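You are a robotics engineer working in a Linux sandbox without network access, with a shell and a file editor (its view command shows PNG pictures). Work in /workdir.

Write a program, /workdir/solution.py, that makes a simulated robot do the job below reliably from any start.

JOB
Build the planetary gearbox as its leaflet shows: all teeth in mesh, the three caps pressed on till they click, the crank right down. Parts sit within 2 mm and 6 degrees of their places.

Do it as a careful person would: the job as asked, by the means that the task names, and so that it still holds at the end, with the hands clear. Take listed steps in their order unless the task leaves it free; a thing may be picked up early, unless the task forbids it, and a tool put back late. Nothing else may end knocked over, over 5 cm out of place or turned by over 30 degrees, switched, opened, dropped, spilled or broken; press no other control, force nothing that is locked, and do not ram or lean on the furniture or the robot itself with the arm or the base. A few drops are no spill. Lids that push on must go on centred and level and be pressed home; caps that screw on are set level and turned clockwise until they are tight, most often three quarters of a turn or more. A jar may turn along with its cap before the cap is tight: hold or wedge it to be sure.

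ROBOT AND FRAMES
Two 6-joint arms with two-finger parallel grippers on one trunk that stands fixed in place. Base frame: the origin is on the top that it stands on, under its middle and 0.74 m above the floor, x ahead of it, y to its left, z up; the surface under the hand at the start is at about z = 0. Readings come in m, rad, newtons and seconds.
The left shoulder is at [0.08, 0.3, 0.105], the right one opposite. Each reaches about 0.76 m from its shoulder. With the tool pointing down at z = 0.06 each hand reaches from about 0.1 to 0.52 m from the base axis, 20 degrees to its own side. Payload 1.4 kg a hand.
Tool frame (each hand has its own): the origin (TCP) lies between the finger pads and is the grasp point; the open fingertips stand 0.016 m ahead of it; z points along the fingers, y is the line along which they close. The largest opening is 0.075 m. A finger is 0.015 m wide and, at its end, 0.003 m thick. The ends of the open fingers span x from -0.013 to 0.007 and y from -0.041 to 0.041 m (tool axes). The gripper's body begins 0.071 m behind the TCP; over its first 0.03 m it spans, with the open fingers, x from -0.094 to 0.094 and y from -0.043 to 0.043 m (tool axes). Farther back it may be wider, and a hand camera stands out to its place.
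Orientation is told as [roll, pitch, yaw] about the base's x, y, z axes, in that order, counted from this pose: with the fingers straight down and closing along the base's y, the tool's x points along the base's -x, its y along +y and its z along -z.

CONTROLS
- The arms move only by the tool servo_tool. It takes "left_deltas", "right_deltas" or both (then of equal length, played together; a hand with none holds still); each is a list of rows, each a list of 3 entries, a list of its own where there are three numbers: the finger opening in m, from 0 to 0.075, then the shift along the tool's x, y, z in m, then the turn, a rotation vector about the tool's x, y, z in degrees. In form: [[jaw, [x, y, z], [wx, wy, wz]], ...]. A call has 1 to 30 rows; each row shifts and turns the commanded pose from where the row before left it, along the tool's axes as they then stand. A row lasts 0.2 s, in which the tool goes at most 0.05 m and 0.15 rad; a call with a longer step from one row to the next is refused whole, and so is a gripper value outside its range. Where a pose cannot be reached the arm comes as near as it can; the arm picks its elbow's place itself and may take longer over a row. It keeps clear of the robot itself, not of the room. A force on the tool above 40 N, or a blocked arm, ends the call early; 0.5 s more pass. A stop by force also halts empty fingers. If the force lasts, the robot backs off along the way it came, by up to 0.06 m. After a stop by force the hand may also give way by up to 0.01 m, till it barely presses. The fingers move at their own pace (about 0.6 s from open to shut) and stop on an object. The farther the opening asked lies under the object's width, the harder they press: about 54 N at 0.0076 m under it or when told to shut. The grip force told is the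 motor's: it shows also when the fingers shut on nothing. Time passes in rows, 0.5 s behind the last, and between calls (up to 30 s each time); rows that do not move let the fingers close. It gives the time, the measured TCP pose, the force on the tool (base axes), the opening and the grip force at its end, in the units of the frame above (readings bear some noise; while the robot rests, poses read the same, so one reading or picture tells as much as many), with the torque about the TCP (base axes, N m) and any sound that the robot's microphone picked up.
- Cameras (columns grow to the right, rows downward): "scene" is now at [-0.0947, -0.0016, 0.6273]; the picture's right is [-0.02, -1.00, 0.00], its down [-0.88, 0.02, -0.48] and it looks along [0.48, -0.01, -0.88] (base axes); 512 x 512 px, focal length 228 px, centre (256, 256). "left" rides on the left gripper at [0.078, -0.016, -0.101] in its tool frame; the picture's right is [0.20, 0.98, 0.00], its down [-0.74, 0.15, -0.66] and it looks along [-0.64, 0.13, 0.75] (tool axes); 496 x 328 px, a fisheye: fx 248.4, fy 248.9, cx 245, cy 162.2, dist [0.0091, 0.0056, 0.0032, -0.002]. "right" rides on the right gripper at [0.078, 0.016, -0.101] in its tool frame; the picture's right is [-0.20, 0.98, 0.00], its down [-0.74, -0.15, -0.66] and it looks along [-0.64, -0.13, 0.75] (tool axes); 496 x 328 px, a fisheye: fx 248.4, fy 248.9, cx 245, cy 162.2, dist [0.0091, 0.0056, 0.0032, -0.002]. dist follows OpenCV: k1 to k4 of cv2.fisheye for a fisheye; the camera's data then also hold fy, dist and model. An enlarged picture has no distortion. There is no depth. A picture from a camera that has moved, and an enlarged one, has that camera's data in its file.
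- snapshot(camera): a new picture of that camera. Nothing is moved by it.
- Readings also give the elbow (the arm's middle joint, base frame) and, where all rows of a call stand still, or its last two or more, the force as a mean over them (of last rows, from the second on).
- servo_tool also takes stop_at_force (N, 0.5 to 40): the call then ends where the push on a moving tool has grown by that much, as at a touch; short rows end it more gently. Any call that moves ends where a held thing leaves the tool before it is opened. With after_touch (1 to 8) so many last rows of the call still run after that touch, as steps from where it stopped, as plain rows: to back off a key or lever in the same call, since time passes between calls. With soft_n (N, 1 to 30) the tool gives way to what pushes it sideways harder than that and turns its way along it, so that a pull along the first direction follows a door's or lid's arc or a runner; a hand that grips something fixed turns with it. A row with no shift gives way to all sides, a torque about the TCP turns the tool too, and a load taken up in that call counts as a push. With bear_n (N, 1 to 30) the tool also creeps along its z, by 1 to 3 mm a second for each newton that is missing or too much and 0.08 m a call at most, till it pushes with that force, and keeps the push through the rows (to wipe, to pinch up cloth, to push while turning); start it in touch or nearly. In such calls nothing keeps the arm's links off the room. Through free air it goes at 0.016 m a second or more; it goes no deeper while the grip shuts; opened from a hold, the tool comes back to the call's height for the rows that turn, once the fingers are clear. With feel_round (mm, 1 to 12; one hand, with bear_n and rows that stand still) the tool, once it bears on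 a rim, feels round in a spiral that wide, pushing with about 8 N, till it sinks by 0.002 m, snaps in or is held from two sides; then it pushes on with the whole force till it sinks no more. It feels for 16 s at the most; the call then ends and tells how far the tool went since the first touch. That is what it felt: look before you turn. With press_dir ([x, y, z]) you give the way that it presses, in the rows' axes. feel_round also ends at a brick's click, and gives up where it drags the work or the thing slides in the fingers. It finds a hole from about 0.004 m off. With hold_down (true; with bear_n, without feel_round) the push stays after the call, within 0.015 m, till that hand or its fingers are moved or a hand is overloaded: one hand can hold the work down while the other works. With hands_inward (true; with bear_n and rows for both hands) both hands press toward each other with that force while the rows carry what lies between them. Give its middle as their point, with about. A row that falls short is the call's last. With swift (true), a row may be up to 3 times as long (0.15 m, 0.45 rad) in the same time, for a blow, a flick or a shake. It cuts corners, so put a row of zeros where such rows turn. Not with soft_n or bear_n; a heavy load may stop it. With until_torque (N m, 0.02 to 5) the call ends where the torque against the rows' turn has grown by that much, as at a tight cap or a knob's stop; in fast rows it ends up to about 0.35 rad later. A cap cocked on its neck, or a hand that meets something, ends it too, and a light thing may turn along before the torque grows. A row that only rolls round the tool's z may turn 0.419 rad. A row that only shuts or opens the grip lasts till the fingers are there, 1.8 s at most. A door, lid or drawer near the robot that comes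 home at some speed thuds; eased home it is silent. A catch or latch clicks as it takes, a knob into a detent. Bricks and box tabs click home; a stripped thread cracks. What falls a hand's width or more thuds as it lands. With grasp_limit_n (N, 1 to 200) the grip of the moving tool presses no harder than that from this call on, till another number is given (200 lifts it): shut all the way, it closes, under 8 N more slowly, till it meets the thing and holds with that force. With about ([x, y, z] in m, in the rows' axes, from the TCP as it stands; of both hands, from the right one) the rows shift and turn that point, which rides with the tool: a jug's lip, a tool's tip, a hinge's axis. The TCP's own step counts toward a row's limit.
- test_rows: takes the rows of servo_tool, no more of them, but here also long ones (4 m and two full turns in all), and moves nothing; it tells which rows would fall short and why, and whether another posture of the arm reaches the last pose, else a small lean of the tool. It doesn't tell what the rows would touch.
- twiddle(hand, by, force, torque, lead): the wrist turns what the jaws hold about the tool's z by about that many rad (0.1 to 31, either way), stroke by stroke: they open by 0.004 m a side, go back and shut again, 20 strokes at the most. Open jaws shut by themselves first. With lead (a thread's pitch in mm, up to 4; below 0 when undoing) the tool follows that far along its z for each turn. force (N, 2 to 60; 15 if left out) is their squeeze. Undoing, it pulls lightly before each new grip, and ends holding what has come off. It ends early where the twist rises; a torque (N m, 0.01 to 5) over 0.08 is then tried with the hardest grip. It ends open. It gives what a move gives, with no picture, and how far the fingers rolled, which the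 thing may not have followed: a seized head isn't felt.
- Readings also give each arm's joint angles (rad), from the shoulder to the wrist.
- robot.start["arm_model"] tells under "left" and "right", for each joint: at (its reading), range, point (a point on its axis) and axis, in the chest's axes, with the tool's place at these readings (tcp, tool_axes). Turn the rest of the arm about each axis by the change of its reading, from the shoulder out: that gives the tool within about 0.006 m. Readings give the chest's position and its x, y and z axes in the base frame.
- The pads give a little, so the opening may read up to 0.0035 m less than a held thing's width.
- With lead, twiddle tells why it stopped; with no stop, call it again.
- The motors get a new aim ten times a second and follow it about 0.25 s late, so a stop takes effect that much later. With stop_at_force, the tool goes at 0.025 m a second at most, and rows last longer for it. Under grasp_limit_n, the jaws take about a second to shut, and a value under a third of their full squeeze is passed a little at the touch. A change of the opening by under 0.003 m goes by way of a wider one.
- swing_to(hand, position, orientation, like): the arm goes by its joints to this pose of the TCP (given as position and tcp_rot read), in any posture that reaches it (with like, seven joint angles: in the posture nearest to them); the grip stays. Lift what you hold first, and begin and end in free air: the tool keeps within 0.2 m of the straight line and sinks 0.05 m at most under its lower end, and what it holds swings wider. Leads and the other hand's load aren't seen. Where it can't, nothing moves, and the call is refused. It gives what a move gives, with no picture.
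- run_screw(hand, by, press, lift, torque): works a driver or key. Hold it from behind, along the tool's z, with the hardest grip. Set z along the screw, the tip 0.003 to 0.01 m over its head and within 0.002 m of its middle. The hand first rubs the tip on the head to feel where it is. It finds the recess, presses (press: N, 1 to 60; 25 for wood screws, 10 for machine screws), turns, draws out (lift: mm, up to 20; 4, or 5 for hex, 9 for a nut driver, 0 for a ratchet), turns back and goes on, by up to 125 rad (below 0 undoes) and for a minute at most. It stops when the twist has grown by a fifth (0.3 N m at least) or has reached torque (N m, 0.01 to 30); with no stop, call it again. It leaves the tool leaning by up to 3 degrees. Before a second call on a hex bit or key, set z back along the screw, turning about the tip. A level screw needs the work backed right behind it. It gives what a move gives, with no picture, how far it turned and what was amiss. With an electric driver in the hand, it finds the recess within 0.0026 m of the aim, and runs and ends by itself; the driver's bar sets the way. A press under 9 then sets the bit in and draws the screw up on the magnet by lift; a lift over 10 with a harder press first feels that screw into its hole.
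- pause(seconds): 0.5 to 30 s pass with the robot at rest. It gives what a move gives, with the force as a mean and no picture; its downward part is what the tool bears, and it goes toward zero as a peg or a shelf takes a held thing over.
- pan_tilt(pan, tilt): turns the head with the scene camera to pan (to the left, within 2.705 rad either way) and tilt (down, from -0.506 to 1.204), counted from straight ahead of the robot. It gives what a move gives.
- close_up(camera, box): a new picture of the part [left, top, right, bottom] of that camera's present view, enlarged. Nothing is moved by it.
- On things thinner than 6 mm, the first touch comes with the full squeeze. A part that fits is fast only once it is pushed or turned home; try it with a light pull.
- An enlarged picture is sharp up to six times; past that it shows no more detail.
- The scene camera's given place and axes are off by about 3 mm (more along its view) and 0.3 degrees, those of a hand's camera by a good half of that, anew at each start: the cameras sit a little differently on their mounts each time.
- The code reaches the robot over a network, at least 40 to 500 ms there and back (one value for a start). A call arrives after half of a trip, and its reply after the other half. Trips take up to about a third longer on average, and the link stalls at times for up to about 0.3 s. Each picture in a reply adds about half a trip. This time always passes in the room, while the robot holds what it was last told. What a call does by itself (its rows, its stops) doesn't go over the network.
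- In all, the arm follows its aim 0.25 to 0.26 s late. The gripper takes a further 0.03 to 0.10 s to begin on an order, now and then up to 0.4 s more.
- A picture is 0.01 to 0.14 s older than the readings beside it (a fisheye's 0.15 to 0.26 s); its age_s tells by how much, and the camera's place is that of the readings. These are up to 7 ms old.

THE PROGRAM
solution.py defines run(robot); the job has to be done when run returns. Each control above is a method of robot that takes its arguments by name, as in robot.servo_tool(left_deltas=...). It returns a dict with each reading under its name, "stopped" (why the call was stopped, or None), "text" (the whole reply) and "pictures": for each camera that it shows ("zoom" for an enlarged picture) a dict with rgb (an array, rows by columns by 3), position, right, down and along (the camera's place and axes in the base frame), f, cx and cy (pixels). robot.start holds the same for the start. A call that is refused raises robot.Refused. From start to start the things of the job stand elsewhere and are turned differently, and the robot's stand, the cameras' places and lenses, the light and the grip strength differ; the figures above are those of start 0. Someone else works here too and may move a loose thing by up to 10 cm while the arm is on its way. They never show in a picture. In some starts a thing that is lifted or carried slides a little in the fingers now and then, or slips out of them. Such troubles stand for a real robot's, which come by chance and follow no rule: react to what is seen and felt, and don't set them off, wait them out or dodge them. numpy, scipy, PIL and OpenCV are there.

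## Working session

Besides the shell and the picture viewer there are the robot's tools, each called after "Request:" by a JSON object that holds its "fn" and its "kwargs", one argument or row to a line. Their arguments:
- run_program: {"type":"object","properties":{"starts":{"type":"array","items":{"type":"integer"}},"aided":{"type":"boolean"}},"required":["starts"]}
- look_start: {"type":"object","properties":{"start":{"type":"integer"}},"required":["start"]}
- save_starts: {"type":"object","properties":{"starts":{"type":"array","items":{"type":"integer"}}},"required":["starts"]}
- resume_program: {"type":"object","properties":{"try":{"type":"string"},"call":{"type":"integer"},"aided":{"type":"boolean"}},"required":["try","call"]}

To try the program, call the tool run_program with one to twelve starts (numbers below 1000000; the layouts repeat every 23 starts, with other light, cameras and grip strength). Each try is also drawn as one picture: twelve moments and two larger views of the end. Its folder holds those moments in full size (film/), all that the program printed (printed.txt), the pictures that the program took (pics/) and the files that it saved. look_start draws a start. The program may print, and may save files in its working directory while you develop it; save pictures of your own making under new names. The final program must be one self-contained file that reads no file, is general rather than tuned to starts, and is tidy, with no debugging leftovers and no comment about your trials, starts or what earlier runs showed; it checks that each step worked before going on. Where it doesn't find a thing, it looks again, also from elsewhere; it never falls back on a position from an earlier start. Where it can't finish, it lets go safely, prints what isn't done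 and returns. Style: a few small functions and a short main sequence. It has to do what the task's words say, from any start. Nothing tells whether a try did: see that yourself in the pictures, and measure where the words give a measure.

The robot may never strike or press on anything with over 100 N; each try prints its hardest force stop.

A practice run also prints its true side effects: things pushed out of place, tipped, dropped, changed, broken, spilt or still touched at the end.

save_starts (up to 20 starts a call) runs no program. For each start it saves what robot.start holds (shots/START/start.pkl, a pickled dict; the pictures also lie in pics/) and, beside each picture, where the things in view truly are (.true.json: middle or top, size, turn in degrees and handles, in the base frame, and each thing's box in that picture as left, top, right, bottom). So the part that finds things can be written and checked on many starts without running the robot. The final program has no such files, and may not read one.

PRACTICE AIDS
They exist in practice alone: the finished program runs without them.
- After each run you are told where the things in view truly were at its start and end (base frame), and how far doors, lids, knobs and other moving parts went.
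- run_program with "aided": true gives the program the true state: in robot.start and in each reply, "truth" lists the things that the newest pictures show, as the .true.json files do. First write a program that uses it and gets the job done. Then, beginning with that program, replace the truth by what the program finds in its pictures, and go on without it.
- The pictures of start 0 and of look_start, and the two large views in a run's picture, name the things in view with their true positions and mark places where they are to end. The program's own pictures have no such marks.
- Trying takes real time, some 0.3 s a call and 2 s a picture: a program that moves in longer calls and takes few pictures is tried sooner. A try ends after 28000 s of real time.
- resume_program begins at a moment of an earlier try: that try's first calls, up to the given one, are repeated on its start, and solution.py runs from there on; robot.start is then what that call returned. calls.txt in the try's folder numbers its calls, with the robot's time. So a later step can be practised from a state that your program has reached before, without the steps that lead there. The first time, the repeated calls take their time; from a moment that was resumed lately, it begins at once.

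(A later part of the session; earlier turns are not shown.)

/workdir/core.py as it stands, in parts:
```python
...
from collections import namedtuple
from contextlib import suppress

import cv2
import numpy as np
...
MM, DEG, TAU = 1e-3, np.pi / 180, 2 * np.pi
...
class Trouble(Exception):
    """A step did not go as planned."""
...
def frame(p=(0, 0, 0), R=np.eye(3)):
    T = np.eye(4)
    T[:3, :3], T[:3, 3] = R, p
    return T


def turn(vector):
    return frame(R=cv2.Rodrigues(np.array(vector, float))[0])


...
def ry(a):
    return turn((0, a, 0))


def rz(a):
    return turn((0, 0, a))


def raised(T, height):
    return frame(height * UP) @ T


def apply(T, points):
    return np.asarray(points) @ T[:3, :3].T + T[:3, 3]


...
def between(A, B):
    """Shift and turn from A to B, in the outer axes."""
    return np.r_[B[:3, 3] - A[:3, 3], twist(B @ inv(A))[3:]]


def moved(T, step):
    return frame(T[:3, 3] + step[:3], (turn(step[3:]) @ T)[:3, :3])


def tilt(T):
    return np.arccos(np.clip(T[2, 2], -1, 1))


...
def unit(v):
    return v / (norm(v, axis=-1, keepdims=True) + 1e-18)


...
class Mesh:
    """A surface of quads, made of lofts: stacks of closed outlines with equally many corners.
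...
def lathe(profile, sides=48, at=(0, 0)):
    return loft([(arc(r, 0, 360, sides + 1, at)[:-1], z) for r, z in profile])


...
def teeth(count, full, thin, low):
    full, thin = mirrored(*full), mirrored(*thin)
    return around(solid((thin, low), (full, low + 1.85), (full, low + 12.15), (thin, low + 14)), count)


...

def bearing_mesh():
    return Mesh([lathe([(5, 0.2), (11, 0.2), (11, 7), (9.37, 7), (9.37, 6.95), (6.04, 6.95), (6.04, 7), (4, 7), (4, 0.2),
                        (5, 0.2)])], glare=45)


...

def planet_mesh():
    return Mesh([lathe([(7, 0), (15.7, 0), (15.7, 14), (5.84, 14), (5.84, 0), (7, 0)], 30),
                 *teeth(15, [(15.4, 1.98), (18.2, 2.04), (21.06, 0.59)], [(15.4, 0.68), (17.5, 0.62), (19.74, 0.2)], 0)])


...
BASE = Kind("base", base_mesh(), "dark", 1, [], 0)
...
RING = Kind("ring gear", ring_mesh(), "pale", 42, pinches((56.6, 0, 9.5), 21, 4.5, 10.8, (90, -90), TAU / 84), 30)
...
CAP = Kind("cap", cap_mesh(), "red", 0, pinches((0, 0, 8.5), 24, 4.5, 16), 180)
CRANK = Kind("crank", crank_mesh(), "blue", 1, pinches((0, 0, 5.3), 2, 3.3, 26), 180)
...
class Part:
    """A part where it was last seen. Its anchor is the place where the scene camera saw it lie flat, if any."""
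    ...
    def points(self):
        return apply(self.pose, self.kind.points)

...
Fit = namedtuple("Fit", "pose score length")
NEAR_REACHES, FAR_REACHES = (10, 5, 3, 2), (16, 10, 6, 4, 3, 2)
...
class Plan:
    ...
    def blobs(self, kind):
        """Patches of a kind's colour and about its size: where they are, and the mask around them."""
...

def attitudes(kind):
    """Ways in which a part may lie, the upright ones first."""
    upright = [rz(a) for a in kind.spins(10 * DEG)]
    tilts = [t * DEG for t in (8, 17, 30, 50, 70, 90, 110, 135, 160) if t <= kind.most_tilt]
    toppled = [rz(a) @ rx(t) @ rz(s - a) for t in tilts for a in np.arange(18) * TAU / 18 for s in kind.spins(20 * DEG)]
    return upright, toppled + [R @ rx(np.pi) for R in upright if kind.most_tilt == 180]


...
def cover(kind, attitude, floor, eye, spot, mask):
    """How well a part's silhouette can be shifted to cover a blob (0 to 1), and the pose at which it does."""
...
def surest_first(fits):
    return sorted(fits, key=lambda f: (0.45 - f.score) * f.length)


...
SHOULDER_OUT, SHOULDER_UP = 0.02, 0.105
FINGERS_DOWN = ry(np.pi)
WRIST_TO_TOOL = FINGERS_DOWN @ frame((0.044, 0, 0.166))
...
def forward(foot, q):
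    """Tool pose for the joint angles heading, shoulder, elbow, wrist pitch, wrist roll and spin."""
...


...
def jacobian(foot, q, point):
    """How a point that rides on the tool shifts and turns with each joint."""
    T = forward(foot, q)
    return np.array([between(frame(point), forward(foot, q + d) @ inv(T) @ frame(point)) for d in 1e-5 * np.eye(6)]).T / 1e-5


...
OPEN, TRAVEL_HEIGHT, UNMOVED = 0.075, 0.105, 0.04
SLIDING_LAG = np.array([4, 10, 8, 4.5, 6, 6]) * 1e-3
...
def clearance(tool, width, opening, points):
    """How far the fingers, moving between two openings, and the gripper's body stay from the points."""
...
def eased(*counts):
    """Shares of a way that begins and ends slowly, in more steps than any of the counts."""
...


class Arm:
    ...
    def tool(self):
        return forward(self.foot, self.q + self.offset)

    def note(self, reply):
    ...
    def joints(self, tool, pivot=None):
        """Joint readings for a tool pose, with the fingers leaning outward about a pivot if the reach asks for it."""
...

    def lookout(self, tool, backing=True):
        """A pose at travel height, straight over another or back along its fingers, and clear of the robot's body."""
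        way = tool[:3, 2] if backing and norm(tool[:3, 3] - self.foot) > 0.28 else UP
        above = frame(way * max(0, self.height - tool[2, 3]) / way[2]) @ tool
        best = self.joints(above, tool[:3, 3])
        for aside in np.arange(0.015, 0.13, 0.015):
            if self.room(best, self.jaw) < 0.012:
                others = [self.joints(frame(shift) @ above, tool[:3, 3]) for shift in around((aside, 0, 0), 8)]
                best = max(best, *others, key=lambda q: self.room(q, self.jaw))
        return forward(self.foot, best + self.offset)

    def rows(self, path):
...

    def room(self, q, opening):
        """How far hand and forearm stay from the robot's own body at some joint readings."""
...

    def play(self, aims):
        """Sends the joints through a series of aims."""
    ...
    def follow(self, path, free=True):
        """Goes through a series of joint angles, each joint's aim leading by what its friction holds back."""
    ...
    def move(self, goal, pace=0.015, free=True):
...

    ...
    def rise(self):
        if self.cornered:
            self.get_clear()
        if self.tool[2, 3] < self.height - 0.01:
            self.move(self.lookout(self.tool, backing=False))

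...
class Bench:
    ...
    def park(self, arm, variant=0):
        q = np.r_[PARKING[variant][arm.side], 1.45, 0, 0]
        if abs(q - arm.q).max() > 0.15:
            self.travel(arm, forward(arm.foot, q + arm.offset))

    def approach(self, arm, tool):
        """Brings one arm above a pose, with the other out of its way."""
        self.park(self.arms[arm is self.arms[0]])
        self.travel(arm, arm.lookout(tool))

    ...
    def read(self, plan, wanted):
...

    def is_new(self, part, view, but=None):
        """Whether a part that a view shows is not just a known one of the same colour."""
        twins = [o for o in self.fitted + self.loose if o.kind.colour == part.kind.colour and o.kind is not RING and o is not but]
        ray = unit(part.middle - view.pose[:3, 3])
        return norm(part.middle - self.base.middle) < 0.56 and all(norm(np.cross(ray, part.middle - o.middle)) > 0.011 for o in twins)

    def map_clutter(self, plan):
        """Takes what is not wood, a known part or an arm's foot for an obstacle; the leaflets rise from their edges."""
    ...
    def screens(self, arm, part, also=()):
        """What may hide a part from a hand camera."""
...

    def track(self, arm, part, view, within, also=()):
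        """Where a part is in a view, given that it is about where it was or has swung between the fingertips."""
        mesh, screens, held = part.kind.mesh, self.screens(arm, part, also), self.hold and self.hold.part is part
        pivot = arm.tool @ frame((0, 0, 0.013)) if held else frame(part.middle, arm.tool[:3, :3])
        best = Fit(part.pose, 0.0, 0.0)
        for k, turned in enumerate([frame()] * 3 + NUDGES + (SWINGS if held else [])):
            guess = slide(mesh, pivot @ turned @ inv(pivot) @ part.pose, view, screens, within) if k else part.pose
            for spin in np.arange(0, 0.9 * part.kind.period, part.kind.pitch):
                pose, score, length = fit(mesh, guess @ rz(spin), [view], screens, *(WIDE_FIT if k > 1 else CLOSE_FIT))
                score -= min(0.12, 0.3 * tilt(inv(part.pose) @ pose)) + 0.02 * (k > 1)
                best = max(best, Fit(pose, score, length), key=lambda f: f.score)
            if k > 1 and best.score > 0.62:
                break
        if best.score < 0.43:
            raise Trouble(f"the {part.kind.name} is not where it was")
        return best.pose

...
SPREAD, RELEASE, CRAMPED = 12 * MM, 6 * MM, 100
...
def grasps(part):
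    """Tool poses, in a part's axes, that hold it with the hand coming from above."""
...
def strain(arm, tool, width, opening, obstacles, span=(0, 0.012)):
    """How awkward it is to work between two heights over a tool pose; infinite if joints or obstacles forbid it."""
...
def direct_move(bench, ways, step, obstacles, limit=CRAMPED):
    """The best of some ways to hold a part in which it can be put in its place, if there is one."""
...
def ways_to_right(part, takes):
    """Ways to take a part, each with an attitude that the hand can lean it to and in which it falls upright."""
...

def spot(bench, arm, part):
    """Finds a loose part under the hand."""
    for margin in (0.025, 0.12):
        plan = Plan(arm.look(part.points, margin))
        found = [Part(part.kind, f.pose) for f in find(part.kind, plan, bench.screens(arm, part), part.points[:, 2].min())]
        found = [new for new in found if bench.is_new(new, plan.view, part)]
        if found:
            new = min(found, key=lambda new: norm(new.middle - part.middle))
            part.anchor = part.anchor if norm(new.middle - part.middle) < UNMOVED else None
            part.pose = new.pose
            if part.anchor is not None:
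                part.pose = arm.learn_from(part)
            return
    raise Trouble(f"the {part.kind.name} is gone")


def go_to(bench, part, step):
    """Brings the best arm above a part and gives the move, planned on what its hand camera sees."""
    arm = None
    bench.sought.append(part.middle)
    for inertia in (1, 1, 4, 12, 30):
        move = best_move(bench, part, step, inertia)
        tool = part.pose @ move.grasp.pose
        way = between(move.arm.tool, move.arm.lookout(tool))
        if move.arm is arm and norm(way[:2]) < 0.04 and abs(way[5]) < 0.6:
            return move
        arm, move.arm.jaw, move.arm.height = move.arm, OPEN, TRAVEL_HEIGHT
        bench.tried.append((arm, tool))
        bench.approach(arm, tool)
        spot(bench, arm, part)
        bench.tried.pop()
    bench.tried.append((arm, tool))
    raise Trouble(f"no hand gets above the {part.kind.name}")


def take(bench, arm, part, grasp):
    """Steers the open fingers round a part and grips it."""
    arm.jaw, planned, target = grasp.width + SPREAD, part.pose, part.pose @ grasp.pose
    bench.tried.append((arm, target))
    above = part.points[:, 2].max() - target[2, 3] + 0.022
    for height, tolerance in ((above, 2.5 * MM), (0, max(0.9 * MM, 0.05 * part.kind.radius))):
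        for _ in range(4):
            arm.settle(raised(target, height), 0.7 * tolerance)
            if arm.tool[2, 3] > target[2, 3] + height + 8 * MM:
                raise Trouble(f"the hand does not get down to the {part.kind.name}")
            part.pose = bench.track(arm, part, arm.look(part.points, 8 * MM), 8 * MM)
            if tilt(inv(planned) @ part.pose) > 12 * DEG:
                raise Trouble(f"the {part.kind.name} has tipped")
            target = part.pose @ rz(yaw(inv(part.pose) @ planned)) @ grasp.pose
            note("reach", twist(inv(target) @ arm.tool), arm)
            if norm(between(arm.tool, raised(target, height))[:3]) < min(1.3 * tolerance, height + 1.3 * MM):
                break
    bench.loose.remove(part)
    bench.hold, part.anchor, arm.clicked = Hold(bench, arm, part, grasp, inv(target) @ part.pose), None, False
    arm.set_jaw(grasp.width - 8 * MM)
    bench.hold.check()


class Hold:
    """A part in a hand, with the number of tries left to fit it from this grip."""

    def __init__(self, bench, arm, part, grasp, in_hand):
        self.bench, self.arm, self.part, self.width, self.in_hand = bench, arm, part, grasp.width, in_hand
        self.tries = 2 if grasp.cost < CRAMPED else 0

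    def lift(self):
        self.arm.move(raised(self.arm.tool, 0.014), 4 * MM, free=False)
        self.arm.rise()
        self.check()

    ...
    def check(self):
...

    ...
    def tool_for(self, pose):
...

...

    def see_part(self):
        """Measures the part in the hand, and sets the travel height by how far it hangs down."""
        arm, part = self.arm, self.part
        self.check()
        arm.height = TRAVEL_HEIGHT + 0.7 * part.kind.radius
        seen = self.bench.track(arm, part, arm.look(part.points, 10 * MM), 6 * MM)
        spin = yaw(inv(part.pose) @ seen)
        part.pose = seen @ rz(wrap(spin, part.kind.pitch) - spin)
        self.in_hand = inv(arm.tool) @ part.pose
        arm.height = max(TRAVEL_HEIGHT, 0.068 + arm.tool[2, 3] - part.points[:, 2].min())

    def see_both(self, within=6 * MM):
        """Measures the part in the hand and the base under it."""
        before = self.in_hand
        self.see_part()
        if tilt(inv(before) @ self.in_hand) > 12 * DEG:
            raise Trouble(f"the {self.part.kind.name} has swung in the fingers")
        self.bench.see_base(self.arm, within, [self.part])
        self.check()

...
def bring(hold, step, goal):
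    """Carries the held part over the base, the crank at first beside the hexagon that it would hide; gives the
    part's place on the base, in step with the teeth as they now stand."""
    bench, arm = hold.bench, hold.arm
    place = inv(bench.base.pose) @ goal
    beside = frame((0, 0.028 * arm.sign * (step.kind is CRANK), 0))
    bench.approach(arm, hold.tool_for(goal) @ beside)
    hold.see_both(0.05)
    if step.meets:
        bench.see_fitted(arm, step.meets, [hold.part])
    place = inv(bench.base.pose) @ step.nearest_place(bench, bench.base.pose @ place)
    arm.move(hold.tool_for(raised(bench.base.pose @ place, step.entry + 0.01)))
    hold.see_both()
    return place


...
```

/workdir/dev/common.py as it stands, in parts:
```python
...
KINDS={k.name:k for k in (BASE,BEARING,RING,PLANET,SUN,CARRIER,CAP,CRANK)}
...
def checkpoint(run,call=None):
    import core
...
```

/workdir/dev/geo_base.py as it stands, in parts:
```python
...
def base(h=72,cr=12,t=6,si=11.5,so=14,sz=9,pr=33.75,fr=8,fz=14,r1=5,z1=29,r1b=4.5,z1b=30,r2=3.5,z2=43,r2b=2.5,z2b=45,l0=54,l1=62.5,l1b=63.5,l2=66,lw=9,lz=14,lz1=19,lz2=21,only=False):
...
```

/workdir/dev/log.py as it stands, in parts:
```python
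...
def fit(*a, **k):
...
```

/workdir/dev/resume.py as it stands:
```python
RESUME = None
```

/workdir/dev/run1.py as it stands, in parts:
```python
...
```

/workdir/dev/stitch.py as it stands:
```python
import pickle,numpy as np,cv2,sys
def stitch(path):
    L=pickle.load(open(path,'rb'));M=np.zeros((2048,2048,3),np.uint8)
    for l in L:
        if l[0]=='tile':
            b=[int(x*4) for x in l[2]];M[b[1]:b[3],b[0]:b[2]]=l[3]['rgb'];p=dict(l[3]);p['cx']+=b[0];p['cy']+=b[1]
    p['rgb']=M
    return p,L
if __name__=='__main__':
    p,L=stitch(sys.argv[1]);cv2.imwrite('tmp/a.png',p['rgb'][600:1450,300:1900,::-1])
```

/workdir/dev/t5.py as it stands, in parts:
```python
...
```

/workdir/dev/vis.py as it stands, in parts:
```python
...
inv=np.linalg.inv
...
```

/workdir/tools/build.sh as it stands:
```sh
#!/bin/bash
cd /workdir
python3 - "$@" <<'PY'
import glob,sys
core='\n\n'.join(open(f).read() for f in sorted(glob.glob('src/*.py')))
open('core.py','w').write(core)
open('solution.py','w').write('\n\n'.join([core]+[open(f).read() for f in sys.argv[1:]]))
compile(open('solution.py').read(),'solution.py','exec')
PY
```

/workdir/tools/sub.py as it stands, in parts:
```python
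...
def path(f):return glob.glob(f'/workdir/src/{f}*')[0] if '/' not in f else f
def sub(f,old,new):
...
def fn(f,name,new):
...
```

View /workdir/tmp/a.png

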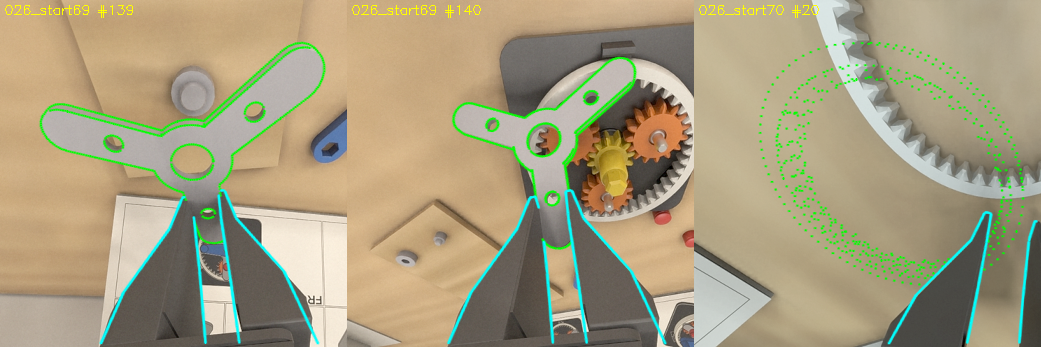

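```bash
cd /workdir && export OMP_NUM_THREADS=1 OPENBLAS_NUM_THREADS=1 && python3 - <<'E'
import sys;sys.path.insert(0,'tools')
from sub import *
sub('55','''    def lookout(self, tool, backing=True):
        """A pose at travel height, straight''','''    def lookout(self, tool, height, backing=True):
        """A pose at some height, straight''')
sub('55',"max(0, self.height - tool[2, 3])","max(0, height - tool[2, 3])")
sub('55',"self.lookout(self.tool, backing=False)","self.lookout(self.tool, self.height, backing=False)")
sub('60',"arm.lookout(tool))","arm.lookout(tool, arm.height))")
sub('80',"move.arm.lookout(tool))","move.arm.lookout(tool, TRAVEL_HEIGHT))")
sub('80','''    """A part in a hand, with the number of tries left to fit it from this grip."""
''','''    """A part in a hand, with the number of tries left to fit it from this grip.
    It is carried so high that it stays clear of the assembly even if it swings down between the fingertips."""
''')
sub('80','''        self.tries = 2 if grasp.cost < CRAMPED else 0
''','''        self.tries = 2 if grasp.cost < CRAMPED else 0
        overhang = norm(apply(inv(FINGERTIPS) @ in_hand, part.kind.points)[:, ::2], axis=1).max()
        arm.height = np.clip(0.082 + overhang, TRAVEL_HEIGHT, 0.17)
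''')
sub('80','''        """Measures the part in the hand, and sets the travel height by how far it hangs down."""
        arm, part = self.arm, self.part
        self.check()
        arm.height = TRAVEL_HEIGHT + 0.7 * part.kind.radius
''','''        """Measures the part in the hand, where it may have swung by some angle at most."""
        arm, part, before = self.arm, self.part, self.in_hand
        self.check()
''')
sub('80',"def see_part(self):","def see_part(self, swing=TAU):")
sub('80','''        arm.height = max(TRAVEL_HEIGHT, 0.068 + arm.tool[2, 3] - part.points[:, 2].min())
''','''        if tilt(inv(before) @ self.in_hand) > swing:
            raise Trouble(f"the {part.kind.name} has swung in the fingers")
''')
sub('80','''        before = self.in_hand
        self.see_part()
        if tilt(inv(before) @ self.in_hand) > 12 * DEG:
            raise Trouble(f"the {self.part.kind.name} has swung in the fingers")
''','''        self.see_part(STEADY)
''')
sub('80','''def spot(bench''','''STEADY = 12 * DEG


def spot(bench''')
sub('80',"tilt(inv(planned) @ part.pose) > 12 * DEG","tilt(inv(planned) @ part.pose) > STEADY")
sub('60',"arm.tool @ frame((0, 0, 0.013))","arm.tool @ FINGERTIPS")
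sub('50',"FINGERS_DOWN = ry(np.pi)","FINGERS_DOWN, FINGERTIPS = ry(np.pi), frame((0, 0, 0.013))")
sub('85','''    beside = frame((0, 0.028 * arm.sign * (step.kind is CRANK), 0))
    bench.approach(arm, hold.tool_for(goal) @ beside)
    hold.see_both(0.05)
''','''    tool = hold.tool_for(goal) @ frame((0, 0.028 * arm.sign * (step.kind is CRANK), 0))
    bench.approach(arm, tool)
    if arm.height > 0.13:
        hold.see_part(STEADY)
        arm.move(arm.lookout(tool, max(TRAVEL_HEIGHT, 0.07 + tool[2, 3] - goal[2, 3])))
    hold.see_both(0.05)
''')
E
tools/build.sh; python3 - <<'E'
import sys;sys.path.insert(0,'/workdir/dev')
from common import *
b=checkpoint('026_start69')
for k in KINDS.values():
    if k.holds:
        p=Part(k,frame());g=min(grasps(p),key=lambda g:g.cost);Hold(b,b.arms[0],p,g,inv(g.pose));print(k.name,'%.3f'%b.arms[0].height,end='; ')
a=b.arms[1];a.offset*=0
print()
for r in (.15,.2,.25,.3,.35,.4,.45,.5):
    T=frame(a.foot+(r,0,.02))@FINGERS_DOWN
    print(r,[int(180-tilt(a.lookout(T,h,bk))/DEG) for bk in (0,1) for h in (.105,.145,.17)])
E
```

```text
bearing 0.105; ring gear 0.145; planet gear 0.105; sun gear 0.117; carrier 0.145; cap 0.105; crank 0.142; 
0.15 [0, 0, 1, 0, 0, 1]
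0.2 [0, 0, 0, 0, 0, 0]
0.25 [0, 0, 0, 0, 0, 0]
0.3 [0, 0, 0, 0, 0, 0]
0.35 [0, 0, 4, 0, 0, 4]
0.4 [0, 5, 8, 0, 5, 8]
0.45 [6, 9, 11, 6, 9, 11]
0.5 [12, 15, 17, 12, 15, 17]
```

```bash
cd /workdir && python3 - <<'E'
import sys;sys.path.insert(0,'tools')
from sub import *
sub('80',"np.clip(0.082 + overhang, TRAVEL_HEIGHT, 0.17)","max(TRAVEL_HEIGHT, 0.082 + overhang)")
E
cat > tools/build.sh <<'E'
#!/bin/bash
cd /workdir
python3 - "$@" <<'PY'
import glob,sys,re
core='\n\n'.join(open(f).read().strip('\n')+'\n' for f in sorted(glob.glob('src/*.py')))
plain=re.sub(r'(?m)^ *note\(.*\n','',core)
open('core.py','w').write(plain)
open('solution.py','w').write('\n\n'.join([core]+[open(f).read() for f in sys.argv[1:]]) if sys.argv[1:] else plain)
compile(open('solution.py').read(),'solution.py','exec')
PY
E
tools/build.sh; awk 'length>120{print FILENAME":"FNR": "$0}' src/*.py | sed 's/^src\///'
```

```text
20_meshes.py:109:     return Mesh([lathe([(5, 0.2), (11, 0.2), (11, 7), (9.37, 7), (9.37, 6.95), (6.04, 6.95), (6.04, 7), (4, 7), (4, 0.2),
20_meshes.py:120:                  *teeth(15, [(15.4, 1.98), (18.2, 2.04), (21.06, 0.59)], [(15.4, 0.68), (17.5, 0.62), (19.74, 0.2)], 0)])
30_vision.py:72:         return np.c_[shift, np.cross(self.points, shift), misses[np.arange(len(seen)), weights.argmax(1)], weights.max(1)]
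35_find.py:87:                              for up in ((0, 0.015, -0.015) if len(group) < 4 or kind is RING else (0,))), key=lambda c: -c[0])
35_find.py:91:                 pose, score, length = fit(kind.mesh, guess, [plan.view], others, reaches, (0.01, 0.01, 0.01, lean, lean, 0.3))
50_kinematics.py:36:     return np.array([between(frame(point), forward(foot, q + d) @ inv(T) @ frame(point)) for d in 1e-5 * np.eye(6)]).T / 1e-5
55_arm.py:99:             longest = max(max(norm(shift) / 0.045, norm(spin) / 8) for _, shift, spin in self.rows(np.linspace(a, b, 5)))
55_arm.py:116:             self.bias = self.bias + 0.2 * (self.aim - self.q - way[-1] * SLIDING_LAG - self.bias) * (abs(self.q - start) > 8e-3)
55_arm.py:120:         self.follow([self.joints(moved(self.tool, step * t)) for t in eased(norm(step[:3]) / pace, norm(step[3:]) / 0.1)], free)
55_arm.py:149:         rocking = [wiggle * np.array([0, 0, 0, np.sin(a), np.cos(a), 2 * np.sin(0.7 * a)]) for a in range(18 if wiggle else 2)]
55_arm.py:178:         return [self.joints(frame(self.foot) @ rz(w[0]) @ frame((w[1], 0, w[2])) @ turn(w[3:6]) @ rz(w[6]) @ FINGERS_DOWN)
55_arm.py:182:         """Swings round the foot to a pose, by the first of several ways that is clear; long swings are made drawn in."""
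55_arm.py:189:             room = np.array([(self.room(q, self.jaw), *clearance(forward(self.foot, q + self.offset), 0, self.jaw, obstacles))
55_arm.py:212:         return self.robot.close_up(camera=self.side, box=np.r_[middle - half, middle + half].tolist())["pictures"]["zoom"]
60_bench.py:50:             tile = self.robot.close_up(camera="scene", box=[int(v) // 4 for v in (i, j, i + size, j + size)])["pictures"]["zoom"]
60_bench.py:86:             parts = [Part(kind, raised(f.pose, -base[2, 3])) for f in find(kind, plan, floor=kind.peg) if f.score > 0.65]
60_bench.py:89:             self.loose += sorted((part for part in parts if self.is_new(part, plan.view)), key=self.visits)[:wanted.count(kind)]
60_bench.py:104:         twins = [o for o in self.fitted + self.loose if o.kind.colour == part.kind.colour and o.kind is not RING and o is not but]
60_bench.py:106:         return norm(part.middle - self.base.middle) < 0.56 and all(norm(np.cross(ray, part.middle - o.middle)) > 0.011 for o in twins)
60_bench.py:115:         other = cv2.morphologyEx(cv2.morphologyEx(other, cv2.MORPH_OPEN, np.ones((5, 5))), cv2.MORPH_CLOSE, np.ones((9, 9)))
60_bench.py:154:         bodies = Mesh(BASE.mesh.lofts + [apply(inv(before) @ part.pose, part.kind.mesh.lofts[0]) for part in self.fitted])
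70_plan.py:38:     return (CRAMPED * (leeway < 1 or fingers < 0 or body < 6 * MM or room < 3 * MM) + tight @ tight + 4 * max(0, 0.9 - high[2])
70_plan.py:108:     return move._replace(goal=goal, cost=move.cost + strain(move.arm, goal @ move.grasp.pose, width, width + SPREAD, obstacles))
70_plan.py:129:         sequels = [direct_move(bench, anew[:8], step, points)] if righting else [m for m, _ in ways_to_right(after, anew)]
80_take.py:10:         found = [Part(part.kind, f.pose) for f in find(part.kind, plan, bench.screens(arm, part), part.points[:, 2].min())]
```

```bash
cd /workdir && export OMP_NUM_THREADS=1 OPENBLAS_NUM_THREADS=1 && python3 - <<'E'
import sys;sys.path.insert(0,'tools')
from sub import *
fn('20','bearing_mesh','''def bearing_mesh():
    seal = [(9.37, 7), (9.37, 6.95), (6.04, 6.95), (6.04, 7)]
    return Mesh([lathe([(5, 0.2), (11, 0.2), (11, 7), *seal, (4, 7), (4, 0.2), (5, 0.2)])], glare=45)
''')
fn('20','planet_mesh','''def planet_mesh():
    full, thin = [(15.4, 1.98), (18.2, 2.04), (21.06, 0.59)], [(15.4, 0.68), (17.5, 0.62), (19.74, 0.2)]
    return Mesh([lathe([(7, 0), (15.7, 0), (15.7, 14), (5.84, 14), (5.84, 0), (7, 0)], 30), *teeth(15, full, thin, 0)])
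''')
sub('30','''        return np.c_[shift, np.cross(self.points, shift), misses[np.arange(len(seen)), weights.argmax(1)], weights.max(1)]''','''        likeliest = np.arange(len(seen)), weights.argmax(1)
        return np.c_[shift, np.cross(self.points, shift), misses[likeliest], weights[likeliest]]''')
fn('35','find','''def explain(kind, view, blob, others, floor):
    """Fits of a part to a blob, in the attitudes that cover it best. Upright ones are believed sooner."""
    fits, eye = [], view.pose[:3, 3]
    reaches = FAR_REACHES if view.f / eye[2] > 2500 else NEAR_REACHES
    for group, lean, favour in zip(attitudes(kind), (0.03, 0.3), (0.1, 0)):
        floors = (floor, floor + 0.015, floor - 0.015) if len(group) < 4 or kind is RING else (floor,)
        covers = sorted((cover(kind, R, z, eye, *blob) for R in group for z in floors), key=lambda c: -c[0])
        for k, (share, guess) in enumerate(covers[:60]):
            if share < 0.45 + k / 400 or k >= 10 and any(f.score > 0.6 for f in fits):
                break
            pose, score, length = fit(kind.mesh, guess, [view], others, reaches, (0.01, 0.01, 0.01, lean, lean, 0.3))
            fits.append(Fit(pose, score + favour, length * share))
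        if not covers or covers[0][0] < 0.3 or kind is not CAP and any(f.score > 0.76 for f in fits):
            break
    return surest_first(fits)


def find(kind, plan, others=(), floor=0.0):
    """Every part of a kind that a view shows, the surest first."""
    found = [best for blob in plan.blobs(kind) for best in explain(kind, plan.view, blob, others, floor)[:1]]
    return surest_first(f for f in found if f.score > 0.53)
''')
sub('35','def attitudes(kind):','@lru_cache\ndef attitudes(kind):')
sub('10','from contextlib import suppress\n','from contextlib import suppress\nfrom functools import lru_cache\n')
sub('50','''    T = forward(foot, q)
    return np.array([between(frame(point), forward(foot, q + d) @ inv(T) @ frame(point)) for d in 1e-5 * np.eye(6)]).T / 1e-5''','''    riding = inv(forward(foot, q)) @ frame(point)
    return np.array([between(frame(point), forward(foot, q + d) @ riding) for d in 1e-5 * np.eye(6)]).T / 1e-5''')
sub('55','''            longest = max(max(norm(shift) / 0.045, norm(spin) / 8) for _, shift, spin in self.rows(np.linspace(a, b, 5)))
''','''            quarters = self.rows(np.linspace(a, b, 5))
            longest = max(max(norm(shift) / 0.045, norm(spin) / 8) for _, shift, spin in quarters)
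''')
sub('55','''            self.bias = self.bias + 0.2 * (self.aim - self.q - way[-1] * SLIDING_LAG - self.bias) * (abs(self.q - start) > 8e-3)
''','''            unexplained = self.aim - self.q - way[-1] * SLIDING_LAG - self.bias
            self.bias = self.bias + 0.2 * unexplained * (abs(self.q - start) > 8e-3)
''')
sub('55','''        self.follow([self.joints(moved(self.tool, step * t)) for t in eased(norm(step[:3]) / pace, norm(step[3:]) / 0.1)], free)''','''        shares = eased(norm(step[:3]) / pace, norm(step[3:]) / 0.1)
        self.follow([self.joints(moved(self.tool, step * t)) for t in shares], free)''')
sub('55','''        rocking = [wiggle * np.array([0, 0, 0, np.sin(a), np.cos(a), 2 * np.sin(0.7 * a)]) for a in range(18 if wiggle else 2)]
        self.play([rest + t * give for t in eased(force / 4)] + [rest + give + r for r in rocking])''','''        rocking = np.array([(0, 0, 0, np.sin(a), np.cos(a), 2 * np.sin(0.7 * a)) for a in range(18 if wiggle else 2)])
        self.play([rest + t * give for t in eased(force / 4)] + list(rest + give + wiggle * rocking))''')
sub('55','''        return [self.joints(frame(self.foot) @ rz(w[0]) @ frame((w[1], 0, w[2])) @ turn(w[3:6]) @ rz(w[6]) @ FINGERS_DOWN)
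                for w in way]''','''        poses = [rz(w[0]) @ frame((w[1], 0, w[2])) @ turn(w[3:6]) @ rz(w[6]) for w in way]
        return [self.joints(frame(self.foot) @ T @ FINGERS_DOWN) for T in poses]''')
sub('55',"by the first of several ways that is clear; long swings are made drawn in.","by the first of several ways that is clear; drawn in if it is far.")
sub('55','''            room = np.array([(self.room(q, self.jaw), *clearance(forward(self.foot, q + self.offset), 0, self.jaw, obstacles))
                             for q in path])''','''            room = np.array([(self.room(q, self.jaw), *clearance(self.pose(q), 0, self.jaw, obstacles)) for q in path])''')
sub('55','''        return forward(self.foot, self.q + self.offset)
''','''        return self.pose(self.q)

    def pose(self, q):
        return forward(self.foot, q + self.offset)
''')
sub('55',"return forward(self.foot, best + self.offset)","return self.pose(best)")
sub('60',"forward(arm.foot, q + arm.offset)","arm.pose(q)")
sub('55','''        return self.robot.close_up(camera=self.side, box=np.r_[middle - half, middle + half].tolist())["pictures"]["zoom"]''','''        box = np.r_[middle - half, middle + half].tolist()
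        return self.robot.close_up(camera=self.side, box=box)["pictures"]["zoom"]''')
sub('60','''            tile = self.robot.close_up(camera="scene", box=[int(v) // 4 for v in (i, j, i + size, j + size)])["pictures"]["zoom"]''','''            box = [int(v) // 4 for v in (i, j, i + size, j + size)]
            tile = self.robot.close_up(camera="scene", box=box)["pictures"]["zoom"]''')
sub('60','''            parts = [Part(kind, raised(f.pose, -base[2, 3])) for f in find(kind, plan, floor=kind.peg) if f.score > 0.65]
''','''            found = find(kind, plan, floor=kind.peg)
            parts = [Part(kind, raised(f.pose, -base[2, 3])) for f in found if f.score > 0.65]
''')
sub('60','''            self.loose += sorted((part for part in parts if self.is_new(part, plan.view)), key=self.visits)[:wanted.count(kind)]''','''            parts = [part for part in parts if self.is_new(part, plan.view)]
            self.loose += sorted(parts, key=self.visits)[:wanted.count(kind)]''')
fn('60','is_new','''    def is_new(self, part, view, but=None):
        """Whether a part that a view shows belongs to this job and is not just a known one of the same colour."""
        twins = [o for o in self.fitted + self.loose if o.kind.colour == part.kind.colour and o.kind is not RING]
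        ray = unit(part.middle - view.pose[:3, 3])
        apart = [norm(np.cross(ray, part.middle - twin.middle)) > 0.011 for twin in twins if twin is not but]
        return all(apart) and norm(part.middle - self.base.middle) < 0.56
''')
sub('60','''        other = cv2.morphologyEx(cv2.morphologyEx(other, cv2.MORPH_OPEN, np.ones((5, 5))), cv2.MORPH_CLOSE, np.ones((9, 9)))''','''        other = cv2.morphologyEx(other, cv2.MORPH_OPEN, np.ones((5, 5)))
        other = cv2.morphologyEx(other, cv2.MORPH_CLOSE, np.ones((9, 9)))''')
sub('60','''        bodies = Mesh(BASE.mesh.lofts + [apply(inv(before) @ part.pose, part.kind.mesh.lofts[0]) for part in self.fitted])
        best = Fit(before, 0.45, 0.0)''','''        lofts = [apply(inv(before) @ part.pose, part.kind.mesh.lofts[0]) for part in self.fitted]
        bodies, best = Mesh(BASE.mesh.lofts + lofts), Fit(before, 0.45, 0.0)''')
sub('70','''    return (CRAMPED * (leeway < 1 or fingers < 0 or body < 6 * MM or room < 3 * MM) + tight @ tight + 4 * max(0, 0.9 - high[2])
            + (low[5] / 1.8)**4 + 2 * (1 - tool[2, 2]**2) + 20 * tool[2, 1]**2)''','''    posture = 4 * max(0, 0.9 - high[2]) + (low[5] / 1.8)**4 + 2 * (1 - tool[2, 2]**2) + 20 * tool[2, 1]**2
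    return posture + tight @ tight + CRAMPED * (leeway < 1 or fingers < 0 or body < 6 * MM or room < 3 * MM)''')
sub('70','''    return move._replace(goal=goal, cost=move.cost + strain(move.arm, goal @ move.grasp.pose, width, width + SPREAD, obstacles))''','''    cost = strain(move.arm, goal @ move.grasp.pose, width, width + SPREAD, obstacles)
    return move._replace(goal=goal, cost=move.cost + cost)''')
sub('70','''        sequels = [direct_move(bench, anew[:8], step, points)] if righting else [m for m, _ in ways_to_right(after, anew)]
''','''        if righting:
            sequels = [direct_move(bench, anew[:8], step, points)]
        else:
            sequels = [sequel for sequel, _ in ways_to_right(after, anew)]
''')
sub('80','''        found = [Part(part.kind, f.pose) for f in find(part.kind, plan, bench.screens(arm, part), part.points[:, 2].min())]
        found = [new for new in found if bench.is_new(new, plan.view, part)]''','''        fits = find(part.kind, plan, bench.screens(arm, part), part.points[:, 2].min())
        found = [new for new in (Part(part.kind, f.pose) for f in fits) if bench.is_new(new, plan.view, part)]''')
E
tools/build.sh; awk 'length>120{print FILENAME":"FNR": "$0}' src/*.py; python3 dev/t5.py 026_start69 | cut -c1-300;  tools/build.sh dev/log.py dev/resume.py dev/run1.py && cp -r src tmp/src_027
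```

```text
026_start69 11 [('sun gear', 27)] 10s
   bea r c0 l0|rin l c0 l0|pla l c1 l0|pla l c0 l0|pla l c0 l0|sun r c1 l10|car r c2 l10|cap r c1 l10|cap l c1 l0|cap l c2 l20|cra r c2 l10 2s
```

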